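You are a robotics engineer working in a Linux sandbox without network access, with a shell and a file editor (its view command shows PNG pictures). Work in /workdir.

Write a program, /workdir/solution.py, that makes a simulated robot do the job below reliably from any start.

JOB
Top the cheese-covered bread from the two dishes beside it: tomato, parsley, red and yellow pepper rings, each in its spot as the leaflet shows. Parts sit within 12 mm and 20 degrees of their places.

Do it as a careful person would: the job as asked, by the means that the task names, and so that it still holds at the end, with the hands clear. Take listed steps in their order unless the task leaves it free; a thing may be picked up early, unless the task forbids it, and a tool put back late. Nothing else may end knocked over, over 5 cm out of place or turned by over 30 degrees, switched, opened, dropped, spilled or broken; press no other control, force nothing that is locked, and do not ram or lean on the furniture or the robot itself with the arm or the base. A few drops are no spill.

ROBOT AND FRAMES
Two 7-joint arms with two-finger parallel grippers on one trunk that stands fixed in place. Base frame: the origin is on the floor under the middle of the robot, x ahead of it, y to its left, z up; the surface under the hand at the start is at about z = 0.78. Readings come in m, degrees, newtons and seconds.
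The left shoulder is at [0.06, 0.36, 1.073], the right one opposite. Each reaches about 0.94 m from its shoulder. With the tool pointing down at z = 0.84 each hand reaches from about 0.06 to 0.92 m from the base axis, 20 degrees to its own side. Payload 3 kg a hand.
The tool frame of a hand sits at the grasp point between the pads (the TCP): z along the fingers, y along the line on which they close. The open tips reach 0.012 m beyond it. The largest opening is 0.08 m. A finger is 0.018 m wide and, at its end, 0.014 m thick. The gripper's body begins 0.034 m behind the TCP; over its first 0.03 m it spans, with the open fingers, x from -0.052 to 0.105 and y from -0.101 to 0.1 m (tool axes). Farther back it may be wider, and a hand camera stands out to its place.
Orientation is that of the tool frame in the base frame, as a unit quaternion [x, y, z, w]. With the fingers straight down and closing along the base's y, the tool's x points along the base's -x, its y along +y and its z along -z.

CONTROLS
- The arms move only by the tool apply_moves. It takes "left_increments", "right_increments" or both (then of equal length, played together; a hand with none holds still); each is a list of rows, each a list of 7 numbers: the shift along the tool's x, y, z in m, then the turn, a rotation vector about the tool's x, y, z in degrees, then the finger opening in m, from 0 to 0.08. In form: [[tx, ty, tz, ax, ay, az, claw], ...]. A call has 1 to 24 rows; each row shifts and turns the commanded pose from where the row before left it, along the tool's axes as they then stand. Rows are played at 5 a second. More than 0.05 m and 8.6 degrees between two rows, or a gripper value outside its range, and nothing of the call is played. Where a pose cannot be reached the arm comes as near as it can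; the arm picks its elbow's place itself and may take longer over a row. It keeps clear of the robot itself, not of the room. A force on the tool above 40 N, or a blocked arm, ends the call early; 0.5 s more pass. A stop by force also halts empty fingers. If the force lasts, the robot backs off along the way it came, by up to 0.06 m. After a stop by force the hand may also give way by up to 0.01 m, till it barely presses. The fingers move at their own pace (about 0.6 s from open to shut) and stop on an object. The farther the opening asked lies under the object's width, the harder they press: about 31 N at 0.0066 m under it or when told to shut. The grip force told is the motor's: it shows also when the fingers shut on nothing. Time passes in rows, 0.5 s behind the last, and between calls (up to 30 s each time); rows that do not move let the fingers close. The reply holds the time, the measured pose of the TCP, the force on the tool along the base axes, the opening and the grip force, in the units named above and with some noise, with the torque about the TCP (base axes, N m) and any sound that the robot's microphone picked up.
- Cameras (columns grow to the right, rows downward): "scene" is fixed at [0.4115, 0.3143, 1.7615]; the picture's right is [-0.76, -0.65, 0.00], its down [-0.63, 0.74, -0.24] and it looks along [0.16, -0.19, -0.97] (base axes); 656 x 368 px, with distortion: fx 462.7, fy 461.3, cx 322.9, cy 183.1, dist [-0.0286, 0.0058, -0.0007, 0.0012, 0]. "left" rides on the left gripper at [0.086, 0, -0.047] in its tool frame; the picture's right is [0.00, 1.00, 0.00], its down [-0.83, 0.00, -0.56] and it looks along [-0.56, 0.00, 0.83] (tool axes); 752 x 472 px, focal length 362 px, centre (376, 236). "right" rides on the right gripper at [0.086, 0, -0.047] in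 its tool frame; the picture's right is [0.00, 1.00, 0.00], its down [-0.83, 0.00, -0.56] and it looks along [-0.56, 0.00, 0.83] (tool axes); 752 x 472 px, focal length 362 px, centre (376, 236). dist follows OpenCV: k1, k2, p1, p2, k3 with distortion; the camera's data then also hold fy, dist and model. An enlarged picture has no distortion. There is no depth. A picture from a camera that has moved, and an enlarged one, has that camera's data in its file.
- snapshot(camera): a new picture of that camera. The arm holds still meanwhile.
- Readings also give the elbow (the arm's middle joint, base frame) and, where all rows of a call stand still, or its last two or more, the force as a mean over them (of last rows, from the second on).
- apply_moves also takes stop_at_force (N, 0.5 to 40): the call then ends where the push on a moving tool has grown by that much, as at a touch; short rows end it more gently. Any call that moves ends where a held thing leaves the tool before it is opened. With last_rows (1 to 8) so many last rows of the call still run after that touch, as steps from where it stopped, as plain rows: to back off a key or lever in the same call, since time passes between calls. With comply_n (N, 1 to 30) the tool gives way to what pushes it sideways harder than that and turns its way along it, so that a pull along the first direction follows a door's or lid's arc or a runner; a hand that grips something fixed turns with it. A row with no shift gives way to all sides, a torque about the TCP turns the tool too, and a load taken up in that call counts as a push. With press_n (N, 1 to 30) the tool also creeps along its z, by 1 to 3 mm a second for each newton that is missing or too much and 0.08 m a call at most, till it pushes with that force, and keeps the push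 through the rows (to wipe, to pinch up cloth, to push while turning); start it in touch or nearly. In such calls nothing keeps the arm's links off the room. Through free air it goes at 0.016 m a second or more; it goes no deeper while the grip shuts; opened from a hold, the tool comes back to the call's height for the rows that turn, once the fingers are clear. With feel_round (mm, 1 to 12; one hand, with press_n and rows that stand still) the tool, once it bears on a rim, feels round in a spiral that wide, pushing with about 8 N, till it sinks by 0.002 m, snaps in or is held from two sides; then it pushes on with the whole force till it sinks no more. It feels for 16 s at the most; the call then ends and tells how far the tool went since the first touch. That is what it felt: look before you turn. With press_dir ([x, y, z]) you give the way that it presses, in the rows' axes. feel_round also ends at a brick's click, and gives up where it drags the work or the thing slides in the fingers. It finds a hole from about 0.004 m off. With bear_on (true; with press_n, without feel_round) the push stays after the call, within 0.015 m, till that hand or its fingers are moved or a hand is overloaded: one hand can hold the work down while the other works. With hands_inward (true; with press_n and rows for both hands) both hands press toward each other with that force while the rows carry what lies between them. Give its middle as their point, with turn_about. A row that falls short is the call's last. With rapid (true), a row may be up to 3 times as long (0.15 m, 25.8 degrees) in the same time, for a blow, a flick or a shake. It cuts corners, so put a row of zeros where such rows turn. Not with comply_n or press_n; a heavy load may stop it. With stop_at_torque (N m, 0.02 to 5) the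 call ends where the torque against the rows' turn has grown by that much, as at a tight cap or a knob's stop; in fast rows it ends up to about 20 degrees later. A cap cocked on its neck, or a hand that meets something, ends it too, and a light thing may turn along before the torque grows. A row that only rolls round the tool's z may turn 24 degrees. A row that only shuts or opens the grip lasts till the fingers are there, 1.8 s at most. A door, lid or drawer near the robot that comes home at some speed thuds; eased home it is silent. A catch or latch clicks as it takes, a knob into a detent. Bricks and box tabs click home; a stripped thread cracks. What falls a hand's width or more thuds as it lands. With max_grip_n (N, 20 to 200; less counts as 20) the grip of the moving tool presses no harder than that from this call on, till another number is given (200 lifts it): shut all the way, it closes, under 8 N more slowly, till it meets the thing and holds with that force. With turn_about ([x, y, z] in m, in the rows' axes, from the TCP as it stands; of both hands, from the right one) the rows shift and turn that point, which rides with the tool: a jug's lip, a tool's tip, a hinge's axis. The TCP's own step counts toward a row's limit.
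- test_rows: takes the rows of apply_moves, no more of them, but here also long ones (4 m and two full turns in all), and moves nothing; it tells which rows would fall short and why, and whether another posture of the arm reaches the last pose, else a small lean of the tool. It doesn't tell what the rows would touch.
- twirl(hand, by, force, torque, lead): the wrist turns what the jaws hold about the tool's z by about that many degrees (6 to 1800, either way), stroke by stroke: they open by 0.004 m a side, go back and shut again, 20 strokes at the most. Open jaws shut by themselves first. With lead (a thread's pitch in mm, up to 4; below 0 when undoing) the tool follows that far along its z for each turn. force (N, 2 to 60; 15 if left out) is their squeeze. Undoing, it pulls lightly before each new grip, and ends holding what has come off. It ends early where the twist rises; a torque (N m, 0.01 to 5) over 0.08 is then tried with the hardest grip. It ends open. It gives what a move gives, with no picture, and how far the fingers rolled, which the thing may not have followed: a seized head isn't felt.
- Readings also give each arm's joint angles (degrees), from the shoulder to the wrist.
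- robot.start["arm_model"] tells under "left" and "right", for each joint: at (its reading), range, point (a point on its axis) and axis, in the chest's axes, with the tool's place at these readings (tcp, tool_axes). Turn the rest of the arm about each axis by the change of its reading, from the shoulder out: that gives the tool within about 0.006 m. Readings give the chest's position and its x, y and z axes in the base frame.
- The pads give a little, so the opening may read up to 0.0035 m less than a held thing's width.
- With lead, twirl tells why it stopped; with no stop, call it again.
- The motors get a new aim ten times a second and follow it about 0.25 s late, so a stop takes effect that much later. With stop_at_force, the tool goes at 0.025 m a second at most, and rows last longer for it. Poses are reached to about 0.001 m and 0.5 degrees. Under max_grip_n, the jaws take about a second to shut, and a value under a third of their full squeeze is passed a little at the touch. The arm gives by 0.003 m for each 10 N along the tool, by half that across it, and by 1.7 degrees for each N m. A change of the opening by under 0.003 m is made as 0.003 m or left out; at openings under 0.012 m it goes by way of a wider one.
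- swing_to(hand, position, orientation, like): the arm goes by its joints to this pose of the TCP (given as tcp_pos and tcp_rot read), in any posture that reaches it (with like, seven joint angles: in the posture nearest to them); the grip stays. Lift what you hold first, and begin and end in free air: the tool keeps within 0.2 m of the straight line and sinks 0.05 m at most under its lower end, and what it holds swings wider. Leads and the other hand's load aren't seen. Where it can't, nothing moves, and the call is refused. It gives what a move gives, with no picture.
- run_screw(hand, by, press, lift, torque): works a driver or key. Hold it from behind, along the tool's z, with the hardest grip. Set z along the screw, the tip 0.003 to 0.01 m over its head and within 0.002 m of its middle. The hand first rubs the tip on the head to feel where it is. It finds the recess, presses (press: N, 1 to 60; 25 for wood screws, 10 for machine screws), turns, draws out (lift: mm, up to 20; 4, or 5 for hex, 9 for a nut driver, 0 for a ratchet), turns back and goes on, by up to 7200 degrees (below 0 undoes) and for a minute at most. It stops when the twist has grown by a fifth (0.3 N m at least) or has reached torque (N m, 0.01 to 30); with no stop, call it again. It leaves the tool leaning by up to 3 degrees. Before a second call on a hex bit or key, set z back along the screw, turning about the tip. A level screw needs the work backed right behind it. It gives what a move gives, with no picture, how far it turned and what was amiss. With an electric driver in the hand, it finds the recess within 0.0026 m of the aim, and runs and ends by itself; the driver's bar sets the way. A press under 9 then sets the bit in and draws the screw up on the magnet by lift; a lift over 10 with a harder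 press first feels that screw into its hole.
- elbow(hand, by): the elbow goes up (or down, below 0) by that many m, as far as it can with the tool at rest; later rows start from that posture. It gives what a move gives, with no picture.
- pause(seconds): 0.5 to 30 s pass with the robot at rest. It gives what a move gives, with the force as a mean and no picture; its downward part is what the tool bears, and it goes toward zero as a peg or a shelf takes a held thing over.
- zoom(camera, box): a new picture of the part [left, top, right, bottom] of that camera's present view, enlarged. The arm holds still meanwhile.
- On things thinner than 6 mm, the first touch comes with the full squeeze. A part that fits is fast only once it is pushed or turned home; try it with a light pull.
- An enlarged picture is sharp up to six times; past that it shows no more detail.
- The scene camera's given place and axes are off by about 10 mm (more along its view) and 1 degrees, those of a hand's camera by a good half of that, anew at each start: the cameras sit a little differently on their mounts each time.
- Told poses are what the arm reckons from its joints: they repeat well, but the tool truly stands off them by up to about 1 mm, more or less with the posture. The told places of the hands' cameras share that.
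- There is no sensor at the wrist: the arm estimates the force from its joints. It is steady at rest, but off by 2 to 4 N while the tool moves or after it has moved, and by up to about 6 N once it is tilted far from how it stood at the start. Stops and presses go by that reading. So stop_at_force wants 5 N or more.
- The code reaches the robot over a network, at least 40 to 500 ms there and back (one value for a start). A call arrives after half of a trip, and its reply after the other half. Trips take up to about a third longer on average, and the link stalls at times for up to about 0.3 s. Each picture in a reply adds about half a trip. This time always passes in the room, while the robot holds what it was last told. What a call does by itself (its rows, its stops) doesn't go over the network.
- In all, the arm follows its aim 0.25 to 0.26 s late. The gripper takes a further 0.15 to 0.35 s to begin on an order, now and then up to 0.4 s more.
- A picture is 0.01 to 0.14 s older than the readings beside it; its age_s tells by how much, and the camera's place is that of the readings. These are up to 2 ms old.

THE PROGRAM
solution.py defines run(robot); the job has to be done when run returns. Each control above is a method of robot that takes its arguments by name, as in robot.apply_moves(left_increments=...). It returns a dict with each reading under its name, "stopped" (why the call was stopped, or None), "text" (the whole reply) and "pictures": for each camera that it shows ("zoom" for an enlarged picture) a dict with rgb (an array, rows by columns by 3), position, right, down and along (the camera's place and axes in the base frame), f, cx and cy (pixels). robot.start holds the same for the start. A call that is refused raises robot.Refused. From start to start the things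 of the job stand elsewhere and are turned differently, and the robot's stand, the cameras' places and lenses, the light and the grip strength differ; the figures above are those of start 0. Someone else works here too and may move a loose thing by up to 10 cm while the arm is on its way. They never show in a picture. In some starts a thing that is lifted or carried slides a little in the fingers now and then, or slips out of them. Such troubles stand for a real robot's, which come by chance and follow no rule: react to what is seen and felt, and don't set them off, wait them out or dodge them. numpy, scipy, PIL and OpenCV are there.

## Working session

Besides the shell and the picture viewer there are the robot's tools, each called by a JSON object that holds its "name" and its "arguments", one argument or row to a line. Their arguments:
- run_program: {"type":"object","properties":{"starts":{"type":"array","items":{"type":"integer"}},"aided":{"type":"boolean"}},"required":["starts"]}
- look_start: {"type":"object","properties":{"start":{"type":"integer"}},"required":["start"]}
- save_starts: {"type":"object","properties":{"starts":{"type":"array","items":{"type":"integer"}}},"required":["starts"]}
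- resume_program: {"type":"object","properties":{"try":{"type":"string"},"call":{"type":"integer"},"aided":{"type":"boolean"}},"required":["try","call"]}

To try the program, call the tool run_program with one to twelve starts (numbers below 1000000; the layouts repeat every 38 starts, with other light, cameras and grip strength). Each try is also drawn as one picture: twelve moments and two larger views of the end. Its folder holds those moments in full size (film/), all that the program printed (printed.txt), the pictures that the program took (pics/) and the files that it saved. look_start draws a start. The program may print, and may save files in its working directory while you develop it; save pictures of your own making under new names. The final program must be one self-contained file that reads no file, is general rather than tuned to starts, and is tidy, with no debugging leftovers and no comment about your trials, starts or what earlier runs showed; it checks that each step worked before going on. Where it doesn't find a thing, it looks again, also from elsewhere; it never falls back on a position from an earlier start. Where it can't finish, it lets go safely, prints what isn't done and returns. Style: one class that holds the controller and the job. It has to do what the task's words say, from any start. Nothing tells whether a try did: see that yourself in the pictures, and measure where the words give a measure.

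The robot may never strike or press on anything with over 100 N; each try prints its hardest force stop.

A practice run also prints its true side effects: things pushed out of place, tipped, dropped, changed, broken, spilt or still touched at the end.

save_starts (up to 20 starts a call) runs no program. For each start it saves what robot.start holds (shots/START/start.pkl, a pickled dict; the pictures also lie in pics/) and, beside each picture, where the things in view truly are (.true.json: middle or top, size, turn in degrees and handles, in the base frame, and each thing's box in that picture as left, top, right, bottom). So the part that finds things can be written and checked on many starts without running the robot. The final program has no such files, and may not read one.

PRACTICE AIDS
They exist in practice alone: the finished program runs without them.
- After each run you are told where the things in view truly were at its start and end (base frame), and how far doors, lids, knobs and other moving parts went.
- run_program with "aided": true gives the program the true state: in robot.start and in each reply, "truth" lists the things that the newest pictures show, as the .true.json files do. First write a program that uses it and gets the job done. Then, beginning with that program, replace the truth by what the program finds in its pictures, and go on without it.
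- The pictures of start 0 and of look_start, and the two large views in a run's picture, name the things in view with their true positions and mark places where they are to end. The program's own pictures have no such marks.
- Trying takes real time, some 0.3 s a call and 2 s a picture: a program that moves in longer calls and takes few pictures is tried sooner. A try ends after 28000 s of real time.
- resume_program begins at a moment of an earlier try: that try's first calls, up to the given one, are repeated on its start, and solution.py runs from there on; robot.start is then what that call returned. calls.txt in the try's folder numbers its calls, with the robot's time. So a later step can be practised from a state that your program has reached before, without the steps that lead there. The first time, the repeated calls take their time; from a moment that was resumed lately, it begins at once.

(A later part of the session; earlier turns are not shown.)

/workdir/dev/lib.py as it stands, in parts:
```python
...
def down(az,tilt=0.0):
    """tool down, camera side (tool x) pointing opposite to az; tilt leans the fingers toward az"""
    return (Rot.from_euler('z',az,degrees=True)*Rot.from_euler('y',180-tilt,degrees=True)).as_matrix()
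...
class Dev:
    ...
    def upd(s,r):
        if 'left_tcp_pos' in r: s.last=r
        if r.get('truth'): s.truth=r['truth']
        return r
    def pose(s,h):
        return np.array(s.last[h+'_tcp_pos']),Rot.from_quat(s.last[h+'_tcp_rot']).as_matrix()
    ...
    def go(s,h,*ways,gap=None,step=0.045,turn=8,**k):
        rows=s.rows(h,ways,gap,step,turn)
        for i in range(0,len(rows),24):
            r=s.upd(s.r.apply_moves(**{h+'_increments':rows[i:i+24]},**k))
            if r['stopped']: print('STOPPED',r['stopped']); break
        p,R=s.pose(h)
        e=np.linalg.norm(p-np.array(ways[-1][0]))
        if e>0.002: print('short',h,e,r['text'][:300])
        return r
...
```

{"name": "run_program", "arguments": {
  "starts": [0,7,14,16,38,45,52,54,51,53],
  "aided": true
}}

```text
start 0: the program ran to its end; ended at 93 s after 56 calls; force stops 0; side effects: none; picture: runs/014_start0/film.png
truly, at the start (base frame, m): red pepper ring middle [0.736, 0.318, 0.788], turned -104.0 degrees; red pepper ring middle [0.785, 0.249, 0.788], turned 142.0 degrees; yellow pepper ring middle [0.77, 0.2, 0.788], turned 98.0 degrees; yellow pepper ring middle [0.719, 0.272, 0.788], turned -33.0 degrees; curly parsley tuft middle [0.395, -0.031, 0.791], turned -85.0 degrees; curly parsley tuft middle [0.316, -0.104, 0.791], turned -143.0 degrees; curly parsley tuft middle [0.449, -0.084, 0.791], turned -175.0 degrees; curly parsley tuft middle [0.371, -0.155, 0.791], turned 111.0 degrees; cherry tomato slice middle [0.409, -0.117, 0.788], turned -156.0 degrees; pizza leaflet middle [0.674, -0.186, 0.913], turned -134.0 degrees; cheese-covered bread middle [0.549, 0.073, 0.805], turned -135.0 degrees; small pizza board middle [0.549, 0.073, 0.788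], turned -135.0 degrees; green pepper ring middle [0.703, 0.22, 0.788], turned -155.0 degrees; square pepper dish middle [0.754, 0.258, 0.785], turned -108.0 degrees; square garnish dish middle [0.383, -0.094, 0.785], turned -136.0 degrees; green pepper ring middle [0.804, 0.296, 0.788], turned 154.0 degrees
truly, at the end (base frame, m): red pepper ring middle [0.736, 0.318, 0.788], turned -104.0 degrees; red pepper ring middle [0.785, 0.249, 0.788], turned 142.0 degrees; yellow pepper ring middle [0.77, 0.2, 0.788], turned 98.0 degrees; yellow pepper ring middle [0.719, 0.272, 0.788], turned -33.0 degrees; curly parsley tuft middle [0.395, -0.031, 0.791], turned -85.0 degrees; curly parsley tuft middle [0.316, -0.104, 0.791], turned -143.0 degrees; curly parsley tuft middle [0.449, -0.084, 0.791], turned -175.0 degrees; curly parsley tuft middle [0.371, -0.155, 0.791], turned 111.0 degrees; cherry tomato slice middle [0.409, -0.117, 0.788], turned -156.0 degrees; square garnish dish middle [0.383, -0.094, 0.785], turned -136.0 degrees; cheese-covered bread middle [0.549, 0.073, 0.805], turned -135.0 degrees; small pizza board middle [0.549, 0.073, 0.788], turned -135.0 degrees; pizza leaflet middle [0.674, -0.186, 0.913], turned -134.0 degrees; green pepper ring middle [0.703, 0.22, 0.788], turned -155.0 degrees; square pepper dish middle [0.754, 0.258, 0.785], turned -108.0 degrees; green pepper ring middle [0.804, 0.296, 0.788], turned 154.0 degrees
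left empty 0.0 24.0
right empty 0.0 20.6
ask 23.0 24.6@6.3 24.6@6.6 24.6@6.8 24.6@6.4 up 24.6@5.8 24.6@6.2 down 24.6@5.7
ask 23.0 24.6@5.8 24.6@5.7 24.6@5.7 24.6@6.0 up 24.6@6.4 24.6@6.0 down 24.6@5.6
ask 23.0 24.6@5.6 24.6@6.4 24.6@6.3 24.6@6.1 up 24.6@6.2 24.6@6.2 down 24.6@6.4
ask 23.0 24.6@6.8 24.6@6.3 24.6@6.7 24.6@6.6 up 24.6@6.4 24.6@5.7 down 24.6@6.1
ask 23.0 24.6@6.0 24.6@6.0 24.6@6.3 24.6@6.2 up 24.6@6.2 24.6@6.4 down 24.6@6.5

start 7: the program ran to its end; ended at 99 s after 56 calls; force stops 0; side effects: none; picture: runs/014_start7/film.png
truly, at the start (base frame, m): red pepper ring middle [0.76, 0.247, 0.788], turned -140.0 degrees; red pepper ring middle [0.76, 0.163, 0.788], turned 107.0 degrees; yellow pepper ring middle [0.719, 0.131, 0.788], turned 62.0 degrees; yellow pepper ring middle [0.718, 0.219, 0.788], turned -68.0 degrees; curly parsley tuft middle [0.408, -0.122, 0.791], turned -89.0 degrees; curly parsley tuft middle [0.324, -0.189, 0.791], turned -147.0 degrees; curly parsley tuft middle [0.458, -0.178, 0.791], turned -179.0 degrees; curly parsley tuft middle [0.375, -0.243, 0.791], turned 107.0 degrees; cherry tomato slice middle [0.415, -0.208, 0.788], turned -161.0 degrees; pizza leaflet middle [0.654, -0.277, 0.913], turned -134.0 degrees; green pepper ring middle [0.675, 0.186, 0.788], turned 170.0 degrees; square pepper dish middle [0.74, 0.188, 0.785], turned -143.0 degrees; square garnish dish middle [0.391, -0.184, 0.785], turned -140.0 degrees; green pepper ring middle [0.802, 0.19, 0.788], turned 119.0 degrees; cheese-covered bread middle [0.549, 0.002, 0.805], turned -135.0 degrees; small pizza board middle [0.549, 0.002, 0.788], turned -135.0 degrees
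truly, at the end (base frame, m): red pepper ring middle [0.76, 0.247, 0.788], turned -140.0 degrees; red pepper ring middle [0.76, 0.163, 0.788], turned 107.0 degrees; yellow pepper ring middle [0.719, 0.131, 0.788], turned 62.0 degrees; yellow pepper ring middle [0.718, 0.219, 0.788], turned -68.0 degrees; curly parsley tuft middle [0.408, -0.122, 0.791], turned -89.0 degrees; curly parsley tuft middle [0.324, -0.189, 0.791], turned -147.0 degrees; curly parsley tuft middle [0.458, -0.178, 0.791], turned -179.0 degrees; curly parsley tuft middle [0.375, -0.243, 0.791], turned 107.0 degrees; cherry tomato slice middle [0.415, -0.207, 0.788], turned -164.0 degrees; square garnish dish middle [0.391, -0.184, 0.785], turned -140.0 degrees; pizza leaflet middle [0.654, -0.277, 0.913], turned -134.0 degrees; cheese-covered bread middle [0.549, 0.002, 0.805], turned -135.0 degrees; small pizza board middle [0.549, 0.002, 0.788], turned -135.0 degrees; green pepper ring middle [0.675, 0.186, 0.788], turned 170.0 degrees; square pepper dish middle [0.74, 0.188, 0.785], turned -143.0 degrees; green pepper ring middle [0.802, 0.19, 0.788], turned 119.0 degrees
left empty 0.0 15.6
right empty 0.0 12.4
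ask 23.0 25.4@5.6 25.2@5.3 25.2@5.1 25.2@5.0 up 25.2@5.5 25.2@5.3 down 25.0@4.2
ask 23.0 24.8@5.9 24.8@5.7 24.8@6.1 24.8@5.4 up 24.8@5.8 24.8@6.2 down 24.8@5.6
ask 23.0 25.0@5.6 25.0@5.5 25.0@6.0 25.0@5.7 up 25.0@5.6 25.0@5.7 down 24.8@4.9
ask 23.0 25.2@5.3 25.0@5.4 25.0@5.3 25.0@5.5 up 25.0@5.4 25.0@5.4 down 25.0@5.2
ask 23.0 24.6@6.5 24.6@6.0 24.6@6.2 24.6@6.4 up 24.6@6.5 24.6@6.6 down 24.6@6.9

start 14: the program ran to its end; ended at 108 s after 56 calls; force stops 0; side effects: pz tomato broken; picture: runs/014_start14/film.png
truly, at the start (base frame, m): red pepper ring middle [0.781, 0.255, 0.788], turned -139.0 degrees; red pepper ring middle [0.783, 0.171, 0.788], turned 108.0 degrees; yellow pepper ring middle [0.742, 0.138, 0.788], turned 63.0 degrees; yellow pepper ring middle [0.74, 0.227, 0.788], turned -67.0 degrees; curly parsley tuft middle [0.451, -0.068, 0.791], turned -87.0 degrees; curly parsley tuft middle [0.37, -0.138, 0.791], turned -145.0 degrees; curly parsley tuft middle [0.503, -0.122, 0.791], turned -177.0 degrees; curly parsley tuft middle [0.424, -0.19, 0.791], turned 109.0 degrees; cherry tomato slice middle [0.462, -0.154, 0.788], turned -158.0 degrees; pizza leaflet middle [0.69, -0.243, 0.913], turned -137.0 degrees; green pepper ring middle [0.698, 0.193, 0.788], turned 171.0 degrees; square pepper dish middle [0.762, 0.196, 0.785], turned -142.0 degrees; cheese-covered bread middle [0.585, 0.038, 0.805], turned -135.0 degrees; square garnish dish middle [0.437, -0.13, 0.785], turned -138.0 degrees; small pizza board middle [0.585, 0.038, 0.788], turned -135.0 degrees; green pepper ring middle [0.825, 0.199, 0.788], turned 120.0 degrees
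truly, at the end (base frame, m): red pepper ring middle [0.781, 0.255, 0.788], turned -139.0 degrees; red pepper ring middle [0.783, 0.171, 0.788], turned 108.0 degrees; yellow pepper ring middle [0.742, 0.138, 0.788], turned 63.0 degrees; yellow pepper ring middle [0.74, 0.227, 0.788], turned -67.0 degrees; curly parsley tuft middle [0.451, -0.068, 0.791], turned -87.0 degrees; curly parsley tuft middle [0.37, -0.138, 0.791], turned -145.0 degrees; curly parsley tuft middle [0.503, -0.122, 0.791], turned -177.0 degrees; curly parsley tuft middle [0.424, -0.19, 0.791], turned 109.0 degrees; cherry tomato slice middle [0.463, -0.153, 0.788], turned -169.0 degrees; square garnish dish middle [0.437, -0.13, 0.785], turned -138.0 degrees; cheese-covered bread middle [0.585, 0.038, 0.805], turned -135.0 degrees; small pizza board middle [0.585, 0.038, 0.788], turned -135.0 degrees; pizza leaflet middle [0.69, -0.243, 0.913], turned -137.0 degrees; green pepper ring middle [0.698, 0.193, 0.788], turned 171.0 degrees; square pepper dish middle [0.762, 0.196, 0.785], turned -142.0 degrees; green pepper ring middle [0.825, 0.199, 0.788], turned 120.0 degrees
left empty 0.0 25.2
right empty 0.0 25.7
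ask 24.0 23.0@7.9! 23.0@7.4 23.0@7.5 23.0@7.3 up 23.0@7.2 23.0@7.5 down 23.0@7.1
ask 24.0 19.2@15.8! 24.4@0.5 24.4@0.7 24.4@0.3 up 24.4@0.4 24.4@0.0 down 24.4@0.2
ask 24.0 22.1@1.5 25.2@0.2 25.2@0.1 25.2@0.1 up 25.2@0.0 25.2@0.0 down 25.2@0.2
ask 24.0 24.4@0.4 24.4@1.0 24.4@0.3 24.4@0.7 up 24.4@0.3 24.4@0.7 down 24.4@0.4
ask 24.0 24.5@0.2 24.5@0.7 24.5@0.9 24.5@0.7 up 24.5@0.3 24.5@0.3 down 24.5@0.2

start 16: the program ran to its end; ended at 107 s after 56 calls; force stops 0; side effects: none; picture: runs/014_start16/film.png
truly, at the start (base frame, m): red pepper ring middle [0.756, 0.277, 0.788], turned -111.0 degrees; red pepper ring middle [0.797, 0.203, 0.788], turned 135.0 degrees; yellow pepper ring middle [0.776, 0.156, 0.788], turned 91.0 degrees; yellow pepper ring middle [0.734, 0.233, 0.788], turned -40.0 degrees; curly parsley tuft middle [0.421, -0.049, 0.791], turned -82.0 degrees; curly parsley tuft middle [0.346, -0.126, 0.791], turned -140.0 degrees; curly parsley tuft middle [0.478, -0.098, 0.791], turned -172.0 degrees; curly parsley tuft middle [0.404, -0.173, 0.791], turned 114.0 degrees; cherry tomato slice middle [0.44, -0.134, 0.788], turned -153.0 degrees; pizza leaflet middle [0.655, -0.229, 0.913], turned -134.0 degrees; square garnish dish middle [0.412, -0.112, 0.785], turned -133.0 degrees; green pepper ring middle [0.712, 0.183, 0.788], turned -162.0 degrees; cheese-covered bread middle [0.585, 0.038, 0.805], turned -135.0 degrees; small pizza board middle [0.585, 0.038, 0.788], turned -135.0 degrees; square pepper dish middle [0.767, 0.216, 0.785], turned -114.0 degrees; green pepper ring middle [0.821, 0.248, 0.788], turned 147.0 degrees
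truly, at the end (base frame, m): red pepper ring middle [0.756, 0.277, 0.788], turned -111.0 degrees; red pepper ring middle [0.797, 0.203, 0.788], turned 135.0 degrees; yellow pepper ring middle [0.776, 0.156, 0.788], turned 91.0 degrees; yellow pepper ring middle [0.734, 0.233, 0.788], turned -40.0 degrees; curly parsley tuft middle [0.421, -0.049, 0.791], turned -82.0 degrees; curly parsley tuft middle [0.346, -0.126, 0.791], turned -140.0 degrees; curly parsley tuft middle [0.478, -0.098, 0.791], turned -172.0 degrees; curly parsley tuft middle [0.404, -0.173, 0.791], turned 114.0 degrees; cherry tomato slice middle [0.438, -0.136, 0.788], turned -147.0 degrees; square garnish dish middle [0.412, -0.112, 0.785], turned -133.0 degrees; pizza leaflet middle [0.655, -0.229, 0.913], turned -134.0 degrees; cheese-covered bread middle [0.585, 0.038, 0.805], turned -135.0 degrees; small pizza board middle [0.585, 0.038, 0.788], turned -135.0 degrees; green pepper ring middle [0.712, 0.183, 0.788], turned -162.0 degrees; square pepper dish middle [0.767, 0.216, 0.785], turned -114.0 degrees; green pepper ring middle [0.821, 0.248, 0.788], turned 147.0 degrees
left empty 0.0 29.5
right empty 0.0 29.4
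ask 22.0 23.5@6.5 23.5@7.3 23.5@6.2 23.5@6.3 up 23.5@6.5 23.5@6.5 down 23.5@6.9
ask 22.0 23.2@7.2 23.2@6.6 23.2@7.0 23.2@6.9 up 23.2@6.6 23.2@6.8 down 23.2@6.6
ask 22.0 23.5@5.7 23.5@5.7 23.5@5.8 23.5@5.7 up 23.5@5.5 23.5@5.9 down 23.5@5.6
ask 22.0 23.2@5.4 23.2@6.4 23.2@6.4 23.2@6.5 up 23.2@6.5 23.2@5.8 down 23.2@5.8
ask 22.0 23.8@5.9 23.8@5.6 23.8@5.0 23.8@6.1 up 23.8@5.5 23.8@5.2 down 23.8@5.5

start 38: the program ran to its end; ended at 104 s after 56 calls; force stops 0; side effects: none; picture: runs/014_start38/film.png
truly, at the start (base frame, m): red pepper ring middle [0.736, 0.318, 0.788], turned -104.0 degrees; red pepper ring middle [0.785, 0.249, 0.788], turned 142.0 degrees; yellow pepper ring middle [0.77, 0.2, 0.788], turned 98.0 degrees; yellow pepper ring middle [0.719, 0.272, 0.788], turned -33.0 degrees; curly parsley tuft middle [0.395, -0.031, 0.791], turned -85.0 degrees; curly parsley tuft middle [0.316, -0.104, 0.791], turned -143.0 degrees; curly parsley tuft middle [0.449, -0.084, 0.791], turned -175.0 degrees; curly parsley tuft middle [0.371, -0.155, 0.791], turned 111.0 degrees; cherry tomato slice middle [0.409, -0.117, 0.788], turned -156.0 degrees; pizza leaflet middle [0.674, -0.186, 0.913], turned -134.0 degrees; cheese-covered bread middle [0.549, 0.073, 0.805], turned -135.0 degrees; small pizza board middle [0.549, 0.073, 0.788], turned -135.0 degrees; green pepper ring middle [0.703, 0.22, 0.788], turned -155.0 degrees; square garnish dish middle [0.383, -0.094, 0.785], turned -136.0 degrees; square pepper dish middle [0.754, 0.258, 0.785], turned -108.0 degrees; green pepper ring middle [0.804, 0.296, 0.788], turned 154.0 degrees
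truly, at the end (base frame, m): red pepper ring middle [0.736, 0.318, 0.788], turned -104.0 degrees; red pepper ring middle [0.785, 0.249, 0.788], turned 142.0 degrees; yellow pepper ring middle [0.77, 0.2, 0.788], turned 98.0 degrees; yellow pepper ring middle [0.719, 0.272, 0.788], turned -33.0 degrees; curly parsley tuft middle [0.395, -0.031, 0.791], turned -85.0 degrees; curly parsley tuft middle [0.316, -0.104, 0.791], turned -143.0 degrees; curly parsley tuft middle [0.449, -0.084, 0.791], turned -175.0 degrees; curly parsley tuft middle [0.371, -0.155, 0.791], turned 111.0 degrees; cherry tomato slice middle [0.407, -0.117, 0.788], turned -151.0 degrees; square garnish dish middle [0.383, -0.094, 0.785], turned -136.0 degrees; cheese-covered bread middle [0.549, 0.073, 0.805], turned -135.0 degrees; small pizza board middle [0.549, 0.073, 0.788], turned -135.0 degrees; pizza leaflet middle [0.674, -0.186, 0.913], turned -134.0 degrees; green pepper ring middle [0.703, 0.22, 0.788], turned -155.0 degrees; square pepper dish middle [0.754, 0.258, 0.785], turned -108.0 degrees; green pepper ring middle [0.804, 0.296, 0.788], turned 154.0 degrees
left empty 0.0 26.1
right empty 0.0 27.0
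ask 22.0 23.8@9.0 23.8@8.7 23.8@8.8 23.8@9.2 up 23.8@8.3 23.8@9.1 down 23.8@9.0
ask 22.0 23.8@9.6 23.8@8.8 23.8@9.0 23.8@9.2 up 23.8@9.6 23.8@8.9 down 23.8@9.6
ask 22.0 24.0@7.7 23.6@9.8 23.6@9.2 23.6@9.7 up 23.6@9.4 23.6@9.4 down 23.6@9.4
ask 22.0 23.6@9.2 23.6@8.9 23.6@9.1 23.6@9.0 up 23.6@9.3 23.6@9.7 down 23.6@9.7
ask 22.0 24.0@8.1 23.6@9.7 23.6@8.4 23.6@9.0 up 23.6@9.5 23.6@10.4 down 23.6@9.5

start 45: the program ran to its end; ended at 114 s after 56 calls; force stops 0; side effects: pz tomato broken; picture: runs/014_start45/film.png
truly, at the start (base frame, m): red pepper ring middle [0.76, 0.247, 0.788], turned -140.0 degrees; red pepper ring middle [0.76, 0.163, 0.788], turned 107.0 degrees; yellow pepper ring middle [0.719, 0.131, 0.788], turned 62.0 degrees; yellow pepper ring middle [0.718, 0.219, 0.788], turned -68.0 degrees; curly parsley tuft middle [0.408, -0.122, 0.791], turned -89.0 degrees; curly parsley tuft middle [0.324, -0.189, 0.791], turned -147.0 degrees; curly parsley tuft middle [0.458, -0.178, 0.791], turned -179.0 degrees; curly parsley tuft middle [0.375, -0.243, 0.791], turned 107.0 degrees; cherry tomato slice middle [0.415, -0.208, 0.788], turned -161.0 degrees; pizza leaflet middle [0.654, -0.277, 0.913], turned -134.0 degrees; square garnish dish middle [0.391, -0.184, 0.785], turned -140.0 degrees; cheese-covered bread middle [0.549, 0.002, 0.805], turned -135.0 degrees; small pizza board middle [0.549, 0.002, 0.788], turned -135.0 degrees; green pepper ring middle [0.675, 0.186, 0.788], turned 170.0 degrees; square pepper dish middle [0.74, 0.188, 0.785], turned -143.0 degrees
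truly, at the end (base frame, m): red pepper ring middle [0.76, 0.247, 0.788], turned -140.0 degrees; red pepper ring middle [0.76, 0.163, 0.788], turned 107.0 degrees; yellow pepper ring middle [0.719, 0.131, 0.788], turned 62.0 degrees; yellow pepper ring middle [0.718, 0.219, 0.788], turned -68.0 degrees; curly parsley tuft middle [0.408, -0.122, 0.791], turned -89.0 degrees; curly parsley tuft middle [0.324, -0.189, 0.791], turned -147.0 degrees; curly parsley tuft middle [0.458, -0.178, 0.791], turned -179.0 degrees; curly parsley tuft middle [0.375, -0.243, 0.791], turned 107.0 degrees; cherry tomato slice middle [0.413, -0.21, 0.788], turned -169.0 degrees; square garnish dish middle [0.391, -0.184, 0.785], turned -140.0 degrees; pizza leaflet middle [0.654, -0.277, 0.913], turned -134.0 degrees; cheese-covered bread middle [0.549, 0.002, 0.805], turned -135.0 degrees; small pizza board middle [0.549, 0.002, 0.788], turned -135.0 degrees; green pepper ring middle [0.675, 0.186, 0.788], turned 170.0 degrees; square pepper dish middle [0.74, 0.188, 0.785], turned -143.0 degrees
left empty 0.0 11.7
right empty 0.0 15.9
ask 24.0 25.3@5.2 25.3@5.3 25.3@5.2 25.3@5.5 up 25.3@5.7 25.3@4.8 down 25.3@5.7
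ask 24.0 25.8@4.4 25.3@5.1 25.3@5.5 25.3@5.4 up 25.3@5.1 25.3@4.8 down 25.3@5.4
ask 24.0 25.2@4.1! 25.3@3.5 25.3@3.6 25.3@3.0 up 25.3@4.1 25.3@3.5 down 25.3@3.9
ask 24.0 21.1@13.7! 24.6@1.9 24.6@1.7 24.6@1.1 up 24.6@1.5 24.6@1.8 down 24.6@1.9
ask 24.0 24.8@3.1 24.4@1.6 24.4@1.7 24.4@2.1 up 24.4@1.6 24.4@1.5 down 24.5@2.1

start 52: the program ran to its end; ended at 93 s after 56 calls; force stops 0; side effects: pz tomato broken; picture: runs/014_start52/film.png
truly, at the start (base frame, m): red pepper ring middle [0.781, 0.255, 0.788], turned -139.0 degrees; red pepper ring middle [0.783, 0.171, 0.788], turned 108.0 degrees; yellow pepper ring middle [0.742, 0.138, 0.788], turned 63.0 degrees; yellow pepper ring middle [0.74, 0.227, 0.788], turned -67.0 degrees; curly parsley tuft middle [0.451, -0.068, 0.791], turned -87.0 degrees; curly parsley tuft middle [0.37, -0.138, 0.791], turned -145.0 degrees; curly parsley tuft middle [0.503, -0.122, 0.791], turned -177.0 degrees; curly parsley tuft middle [0.424, -0.19, 0.791], turned 109.0 degrees; cherry tomato slice middle [0.462, -0.154, 0.788], turned -158.0 degrees; pizza leaflet middle [0.69, -0.243, 0.913], turned -137.0 degrees; green pepper ring middle [0.698, 0.193, 0.788], turned 171.0 degrees; cheese-covered bread middle [0.585, 0.038, 0.805], turned -135.0 degrees; small pizza board middle [0.585, 0.038, 0.788], turned -135.0 degrees; square pepper dish middle [0.762, 0.196, 0.785], turned -142.0 degrees; green pepper ring middle [0.825, 0.199, 0.788], turned 120.0 degrees; square garnish dish middle [0.437, -0.13, 0.785], turned -138.0 degrees
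truly, at the end (base frame, m): red pepper ring middle [0.781, 0.255, 0.788], turned -139.0 degrees; red pepper ring middle [0.783, 0.171, 0.788], turned 108.0 degrees; yellow pepper ring middle [0.742, 0.138, 0.788], turned 63.0 degrees; yellow pepper ring middle [0.74, 0.227, 0.788], turned -67.0 degrees; curly parsley tuft middle [0.451, -0.068, 0.791], turned -87.0 degrees; curly parsley tuft middle [0.37, -0.138, 0.791], turned -145.0 degrees; curly parsley tuft middle [0.503, -0.122, 0.791], turned -177.0 degrees; curly parsley tuft middle [0.424, -0.19, 0.791], turned 109.0 degrees; cherry tomato slice middle [0.461, -0.155, 0.788], turned -167.0 degrees; square garnish dish middle [0.437, -0.13, 0.785], turned -138.0 degrees; cheese-covered bread middle [0.585, 0.038, 0.805], turned -135.0 degrees; small pizza board middle [0.585, 0.038, 0.788], turned -135.0 degrees; pizza leaflet middle [0.69, -0.243, 0.913], turned -137.0 degrees; green pepper ring middle [0.698, 0.193, 0.788], turned 171.0 degrees; square pepper dish middle [0.762, 0.196, 0.785], turned -142.0 degrees; green pepper ring middle [0.825, 0.199, 0.788], turned 120.0 degrees
left empty 0.0 17.1
right empty 0.0 17.4
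ask 24.0 20.5@14.1! 24.7@2.1 24.3@0.8 24.3@1.7 up 24.3@1.4 24.3@1.7 down 24.3@1.3
STOPPED stopped in row 1 (right hand): the held thing left the tool; the commanded pose is now the measured one
short right 0.01180042372120598 clock: 39.9
left_tcp_pos: [0.5389, 0.2349, 1.0422]
left_tcp_rot: [0.0, 1.0, 0.0, -0.001]
left_ft_force: [1.4, 0.7, -0.1]
left_torque: [-0.13, 0.21, -0.01]
left_finger_gap: 0.0802
left_grip_force: 0.0
left_joint angles: [7.9, -7.1, 6.6, 131.2, 1.0, 55.9, 13.9]
left_elbow: [0.101, 0.3452, 1.3969]
righ
ask 24.0 23.9@2.2 23.9@1.7 23.9@2.0 23.9@2.0 up 23.9@2.3! 23.9@1.7 down 23.9@1.9
ask 24.0 24.7@1.9 24.3@0.8 24.3@1.5 24.3@1.2 up 24.3@1.1 24.3@1.1 down 24.3@1.1
ask 24.0 23.9@1.9! 23.9@2.2 23.9@2.2 23.9@1.8 up 23.9@1.8 23.9@1.5 down 23.9@2.2
STOPPED stopped in row 1 (right hand): the held thing left the tool; the commanded pose is now the measured one
short right 0.0178028087671581 clock: 84.7
left_tcp_pos: [0.5389, 0.2348, 1.0421]
left_tcp_rot: [0.0, 1.0, 0.0, -0.001]
left_ft_force: [0.9, -1.6, -1.3]
left_torque: [0.12, 0.21, 0.0]
left_finger_gap: 0.0802
left_grip_force: 0.1
left_joint angles: [7.9, -7.1, 6.6, 131.2, 1.0, 55.9, 13.9]
left_elbow: [0.101, 0.3452, 1.3969]
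right_
ask 24.0 23.9@2.1 23.6@1.7 23.6@1.9 23.6@1.7 up 23.6@1.9! 23.6@2.2 down 23.6@1.8

start 54: the program ran to its end; ended at 113 s after 56 calls; force stops 0; side effects: pz tomato broken; picture: runs/014_start54/film.png
truly, at the start (base frame, m): red pepper ring middle [0.756, 0.277, 0.788], turned -111.0 degrees; red pepper ring middle [0.797, 0.203, 0.788], turned 135.0 degrees; yellow pepper ring middle [0.776, 0.156, 0.788], turned 91.0 degrees; yellow pepper ring middle [0.734, 0.233, 0.788], turned -40.0 degrees; curly parsley tuft middle [0.421, -0.049, 0.791], turned -82.0 degrees; curly parsley tuft middle [0.346, -0.126, 0.791], turned -140.0 degrees; curly parsley tuft middle [0.478, -0.098, 0.791], turned -172.0 degrees; curly parsley tuft middle [0.404, -0.173, 0.791], turned 114.0 degrees; cherry tomato slice middle [0.44, -0.134, 0.788], turned -153.0 degrees; pizza leaflet middle [0.655, -0.229, 0.913], turned -134.0 degrees; cheese-covered bread middle [0.585, 0.038, 0.805], turned -135.0 degrees; square garnish dish middle [0.412, -0.112, 0.785], turned -133.0 degrees; small pizza board middle [0.585, 0.038, 0.788], turned -135.0 degrees; green pepper ring middle [0.712, 0.183, 0.788], turned -162.0 degrees; square pepper dish middle [0.767, 0.216, 0.785], turned -114.0 degrees; green pepper ring middle [0.821, 0.248, 0.788], turned 147.0 degrees
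truly, at the end (base frame, m): red pepper ring middle [0.756, 0.277, 0.788], turned -111.0 degrees; red pepper ring middle [0.797, 0.203, 0.788], turned 135.0 degrees; yellow pepper ring middle [0.776, 0.156, 0.788], turned 91.0 degrees; yellow pepper ring middle [0.734, 0.233, 0.788], turned -40.0 degrees; curly parsley tuft middle [0.422, -0.049, 0.791], turned -82.0 degrees; curly parsley tuft middle [0.346, -0.126, 0.791], turned -140.0 degrees; curly parsley tuft middle [0.478, -0.098, 0.791], turned -172.0 degrees; curly parsley tuft middle [0.404, -0.173, 0.791], turned 114.0 degrees; cherry tomato slice middle [0.441, -0.133, 0.788], turned -147.0 degrees; square garnish dish middle [0.412, -0.112, 0.785], turned -133.0 degrees; cheese-covered bread middle [0.585, 0.038, 0.805], turned -135.0 degrees; pizza leaflet middle [0.655, -0.229, 0.913], turned -134.0 degrees; small pizza board middle [0.585, 0.038, 0.788], turned -135.0 degrees; green pepper ring middle [0.712, 0.183, 0.788], turned -162.0 degrees; square pepper dish middle [0.767, 0.216, 0.785], turned -114.0 degrees; green pepper ring middle [0.821, 0.248, 0.788], turned 147.0 degrees
left empty 0.0 26.4
right empty 0.0 26.4
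ask 23.0 18.4@16.5! 22.8@0.6 22.8@1.0 22.8@1.6 up 22.8@0.4 22.8@1.4 down 22.8@1.0
ask 23.0 23.0@0.1 23.0@0.9 23.0@0.9 23.0@0.6 up 23.0@0.3 23.0@0.7 down 23.0@0.8
ask 23.0 23.0@0.2 23.2@0.4 23.2@0.8 23.2@0.2 up 23.2@0.2 23.2@0.5 down 23.2@0.6
ask 23.0 21.2@2.2 24.0@0.1 24.0@0.1 24.0@0.1 up 24.0@0.0 24.0@0.1 down 24.0@0.0
ask 23.0 22.6@7.1 22.8@1.1 22.8@1.3 22.8@1.1 up 22.8@1.5 22.8@1.4 down 22.8@0.3

start 51: the program ran to its end; ended at 94 s after 56 calls; force stops 0; side effects: pz tomato broken; picture: runs/014_start51/film.png
truly, at the start (base frame, m): red pepper ring middle [0.781, 0.252, 0.788], turned -143.0 degrees; red pepper ring middle [0.777, 0.168, 0.788], turned 103.0 degrees; yellow pepper ring middle [0.734, 0.138, 0.788], turned 59.0 degrees; yellow pepper ring middle [0.739, 0.226, 0.788], turned -72.0 degrees; curly parsley tuft middle [0.398, -0.1, 0.791], turned -76.0 degrees; curly parsley tuft middle [0.331, -0.184, 0.791], turned -134.0 degrees; curly parsley tuft middle [0.459, -0.143, 0.791], turned -166.0 degrees; curly parsley tuft middle [0.393, -0.225, 0.791], turned 119.0 degrees; cherry tomato slice middle [0.424, -0.183, 0.788], turned -148.0 degrees; green pepper ring middle [0.694, 0.196, 0.788], turned 166.0 degrees; pizza leaflet middle [0.645, -0.27, 0.913], turned -134.0 degrees; cheese-covered bread middle [0.549, 0.002, 0.805], turned -135.0 degrees; small pizza board middle [0.549, 0.002, 0.788], turned -135.0 degrees; square pepper dish middle [0.758, 0.194, 0.785], turned -146.0 degrees; square garnish dish middle [0.395, -0.164, 0.785], turned -128.0 degrees; green pepper ring middle [0.821, 0.193, 0.788], turned 115.0 degrees
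truly, at the end (base frame, m): red pepper ring middle [0.781, 0.252, 0.788], turned -143.0 degrees; red pepper ring middle [0.777, 0.168, 0.788], turned 103.0 degrees; yellow pepper ring middle [0.734, 0.138, 0.788], turned 59.0 degrees; yellow pepper ring middle [0.739, 0.226, 0.788], turned -72.0 degrees; curly parsley tuft middle [0.398, -0.1, 0.791], turned -76.0 degrees; curly parsley tuft middle [0.331, -0.184, 0.791], turned -134.0 degrees; curly parsley tuft middle [0.459, -0.143, 0.791], turned -166.0 degrees; curly parsley tuft middle [0.393, -0.225, 0.791], turned 119.0 degrees; cherry tomato slice middle [0.424, -0.183, 0.788], turned -146.0 degrees; square garnish dish middle [0.395, -0.164, 0.785], turned -128.0 degrees; cheese-covered bread middle [0.549, 0.002, 0.805], turned -135.0 degrees; small pizza board middle [0.549, 0.002, 0.788], turned -135.0 degrees; pizza leaflet middle [0.645, -0.27, 0.913], turned -134.0 degrees; green pepper ring middle [0.694, 0.196, 0.788], turned 166.0 degrees; square pepper dish middle [0.758, 0.194, 0.785], turned -146.0 degrees; green pepper ring middle [0.821, 0.193, 0.788], turned 115.0 degrees
left empty 0.0 25.7
right empty 0.0 25.7
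ask 24.0 25.3@4.2 25.3@3.5 25.3@3.6 25.3@3.7 up 25.3@3.7 25.3@3.6 down 25.3@4.0
ask 24.0 24.7@4.7 24.7@5.0 24.7@5.2 24.7@4.5 up 24.7@4.1 24.7@4.5 down 24.7@5.1
ask 24.0 25.0@4.0 25.0@4.8 25.0@4.1 25.0@3.9 up 24.8@3.9 24.8@4.2 down 25.0@4.4
ask 24.0 25.2@4.4 25.2@3.5 25.2@3.7 25.2@3.2 up 25.2@3.6 25.2@4.0 down 25.2@4.2
STOPPED stopped in row 1 (right hand): the held thing left the tool; the commanded pose is now the measured one
short right 0.017402298698735257 clock: 85.2
left_tcp_pos: [0.524, 0.212, 1.0442]
left_tcp_rot: [0.0, 1.0, 0.0, 0.0]
left_ft_force: [-1.6, 1.5, -0.6]
left_torque: [0.01, -0.41, -0.08]
left_finger_gap: 0.0799
left_grip_force: 0.1
left_joint angles: [12.6, -8.6, 4.9, 132.6, 0.9, 56.0, 17.1]
left_elbow: [0.092, 0.3459, 1.398]
right_tc
ask 24.0 25.3@3.9 24.5@3.8 23.8@0.0 23.8@0.6 up 23.8@0.2! 23.8@0.2 down 23.8@0.3

start 53: the program ran to its end; ended at 97 s after 56 calls; force stops 0; side effects: pz tomato broken; picture: runs/014_start53/film.png
truly, at the start (base frame, m): red pepper ring middle [0.751, 0.223, 0.788], turned -132.0 degrees; red pepper ring middle [0.763, 0.139, 0.788], turned 115.0 degrees; yellow pepper ring middle [0.727, 0.102, 0.788], turned 70.0 degrees; yellow pepper ring middle [0.714, 0.189, 0.788], turned -60.0 degrees; curly parsley tuft middle [0.392, -0.107, 0.791], turned -90.0 degrees; curly parsley tuft middle [0.307, -0.173, 0.791], turned -148.0 degrees; curly parsley tuft middle [0.441, -0.164, 0.791], turned -180.0 degrees; curly parsley tuft middle [0.358, -0.228, 0.791], turned 106.0 degrees; cherry tomato slice middle [0.398, -0.193, 0.788], turned -161.0 degrees; pizza leaflet middle [0.645, -0.257, 0.913], turned -136.0 degrees; green pepper ring middle [0.676, 0.151, 0.788], turned 178.0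 degrees; square pepper dish middle [0.74, 0.161, 0.785], turned -135.0 degrees; cheese-covered bread middle [0.549, 0.002, 0.805], turned -135.0 degrees; small pizza board middle [0.549, 0.002, 0.788], turned -135.0 degrees; green pepper ring middle [0.801, 0.172, 0.788], turned 127.0 degrees; square garnish dish middle [0.374, -0.168, 0.785], turned -141.0 degrees
truly, at the end (base frame, m): red pepper ring middle [0.751, 0.223, 0.788], turned -132.0 degrees; red pepper ring middle [0.763, 0.139, 0.788], turned 115.0 degrees; yellow pepper ring middle [0.727, 0.102, 0.788], turned 70.0 degrees; yellow pepper ring middle [0.714, 0.189, 0.788], turned -60.0 degrees; curly parsley tuft middle [0.392, -0.107, 0.791], turned -90.0 degrees; curly parsley tuft middle [0.307, -0.173, 0.791], turned -148.0 degrees; curly parsley tuft middle [0.441, -0.164, 0.791], turned -180.0 degrees; curly parsley tuft middle [0.358, -0.228, 0.791], turned 106.0 degrees; cherry tomato slice middle [0.398, -0.192, 0.788], turned -169.0 degrees; square garnish dish middle [0.374, -0.168, 0.785], turned -141.0 degrees; pizza leaflet middle [0.645, -0.257, 0.913], turned -136.0 degrees; cheese-covered bread middle [0.549, 0.002, 0.805], turned -135.0 degrees; small pizza board middle [0.549, 0.002, 0.788], turned -135.0 degrees; green pepper ring middle [0.676, 0.151, 0.788], turned 178.0 degrees; square pepper dish middle [0.74, 0.161, 0.785], turned -135.0 degrees; green pepper ring middle [0.801, 0.172, 0.788], turned 127.0 degrees
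left empty 0.0 23.4
right empty 0.0 23.3
ask 23.0 24.4@7.8 24.4@7.9 24.4@7.6 24.4@7.2 up 24.4@8.2 24.4@7.3 down 24.4@7.8
ask 23.0 23.5@9.1 18.6@16.0 23.2@1.1 23.2@1.0 up 23.2@1.6 23.2@1.1 down 23.2@0.6
ask 23.0 23.2@1.1 23.2@0.9 23.2@0.6 23.2@0.6 up 23.2@0.8 23.2@0.6 down 23.2@0.7
ask 23.0 20.0@19.4 23.5@0.7 22.9@0.0 23.2@1.2 up 23.2@0.7 23.2@0.7 down 23.2@0.9
ask 23.0 23.2@0.0 20.0@19.7 23.2@0.4 23.2@0.7 up 23.2@0.8 23.2@0.7 down 23.5@0.9
```

```bash
cd /workdir; cat dev/lib.py > solution.py; cat >> solution.py <<'E'
def run(robot):
    d=Dev(robot); T0=d.truth
    T=lambda n:[x for x in T0 if n in x['name']]
    B=T('covered')[0]
    def ask(h,g):
        d.gap[h]=g/1000; return d.upd(robot.apply_moves(**{h+'_increments':[[0,0,0,0,0,0,g/1000]]}))
    for h in ('left','right'):
        r=ask(h,0); F=np.mean([d.upd(robot.pause(seconds=.5))[h+'_grip_force'] for k in range(2)]); print(h,'empty',round(F,1),end=' '); ask(h,80)
    print()
    items=[('right','tomato',T('tomato')[0],31,19)]+[('right','tuft',x,23,a) for x,a in zip(T('tuft'),(18.5,17.5,16.5,15.5))]+[('left','ring',x,32,a) for x,a in zip(T('red pepper')+T('yellow pepper'),(26.5,25.5,24.5,23.5))]
    for h,n,x,w,a in items:
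        f=lambda r:'%.1f@%.1f%s'%(r[h+'_finger_gap']*1000,r[h+'_grip_force'],'!' if r['stopped'] else '')
        az=B['yaw']+180 if n=='tomato' else (x['yaw']+90+60)%180-60 if 'tuft' in n else (T('pepper dish')[0]['yaw']+90)%180-90
        c=np.array(x['centre']); c[2]=0.784+(0.0155 if 'tuft' in n else 0.014)
        first=abs(d.pose(h)[0][2]-c[2])>0.1
        if first and h=='left': d.go('right',(d.pose('right')[0]+[0,0,.1],None),([0.3,-0.55,1.1],down(-40)))
        d.go(h,*([(c+[0,0,0.25],down(az))] if first else []),(c+[0,0,0.04],down(az)),gap=w/1000+0.008); d.go(h,(c,down(az)),step=0.01); d.go(h,(c,down(az)))
        s='%s %.1f:'%(n,a)
        for k in range(2):
            s+=' '+f(ask(h,a))+' '+f(d.upd(robot.pause(seconds=12))); ask(h,w+6)
        print(s); d.go(h,(c+[0,0,0.04],down(az)))
E
sed -i "s/if e>0.002: print('short',h,e,r\['text'\]\[:300\])/if e>0.005: print('short',h,e)/" solution.py dev/lib.py
```

```text
(no output)
```

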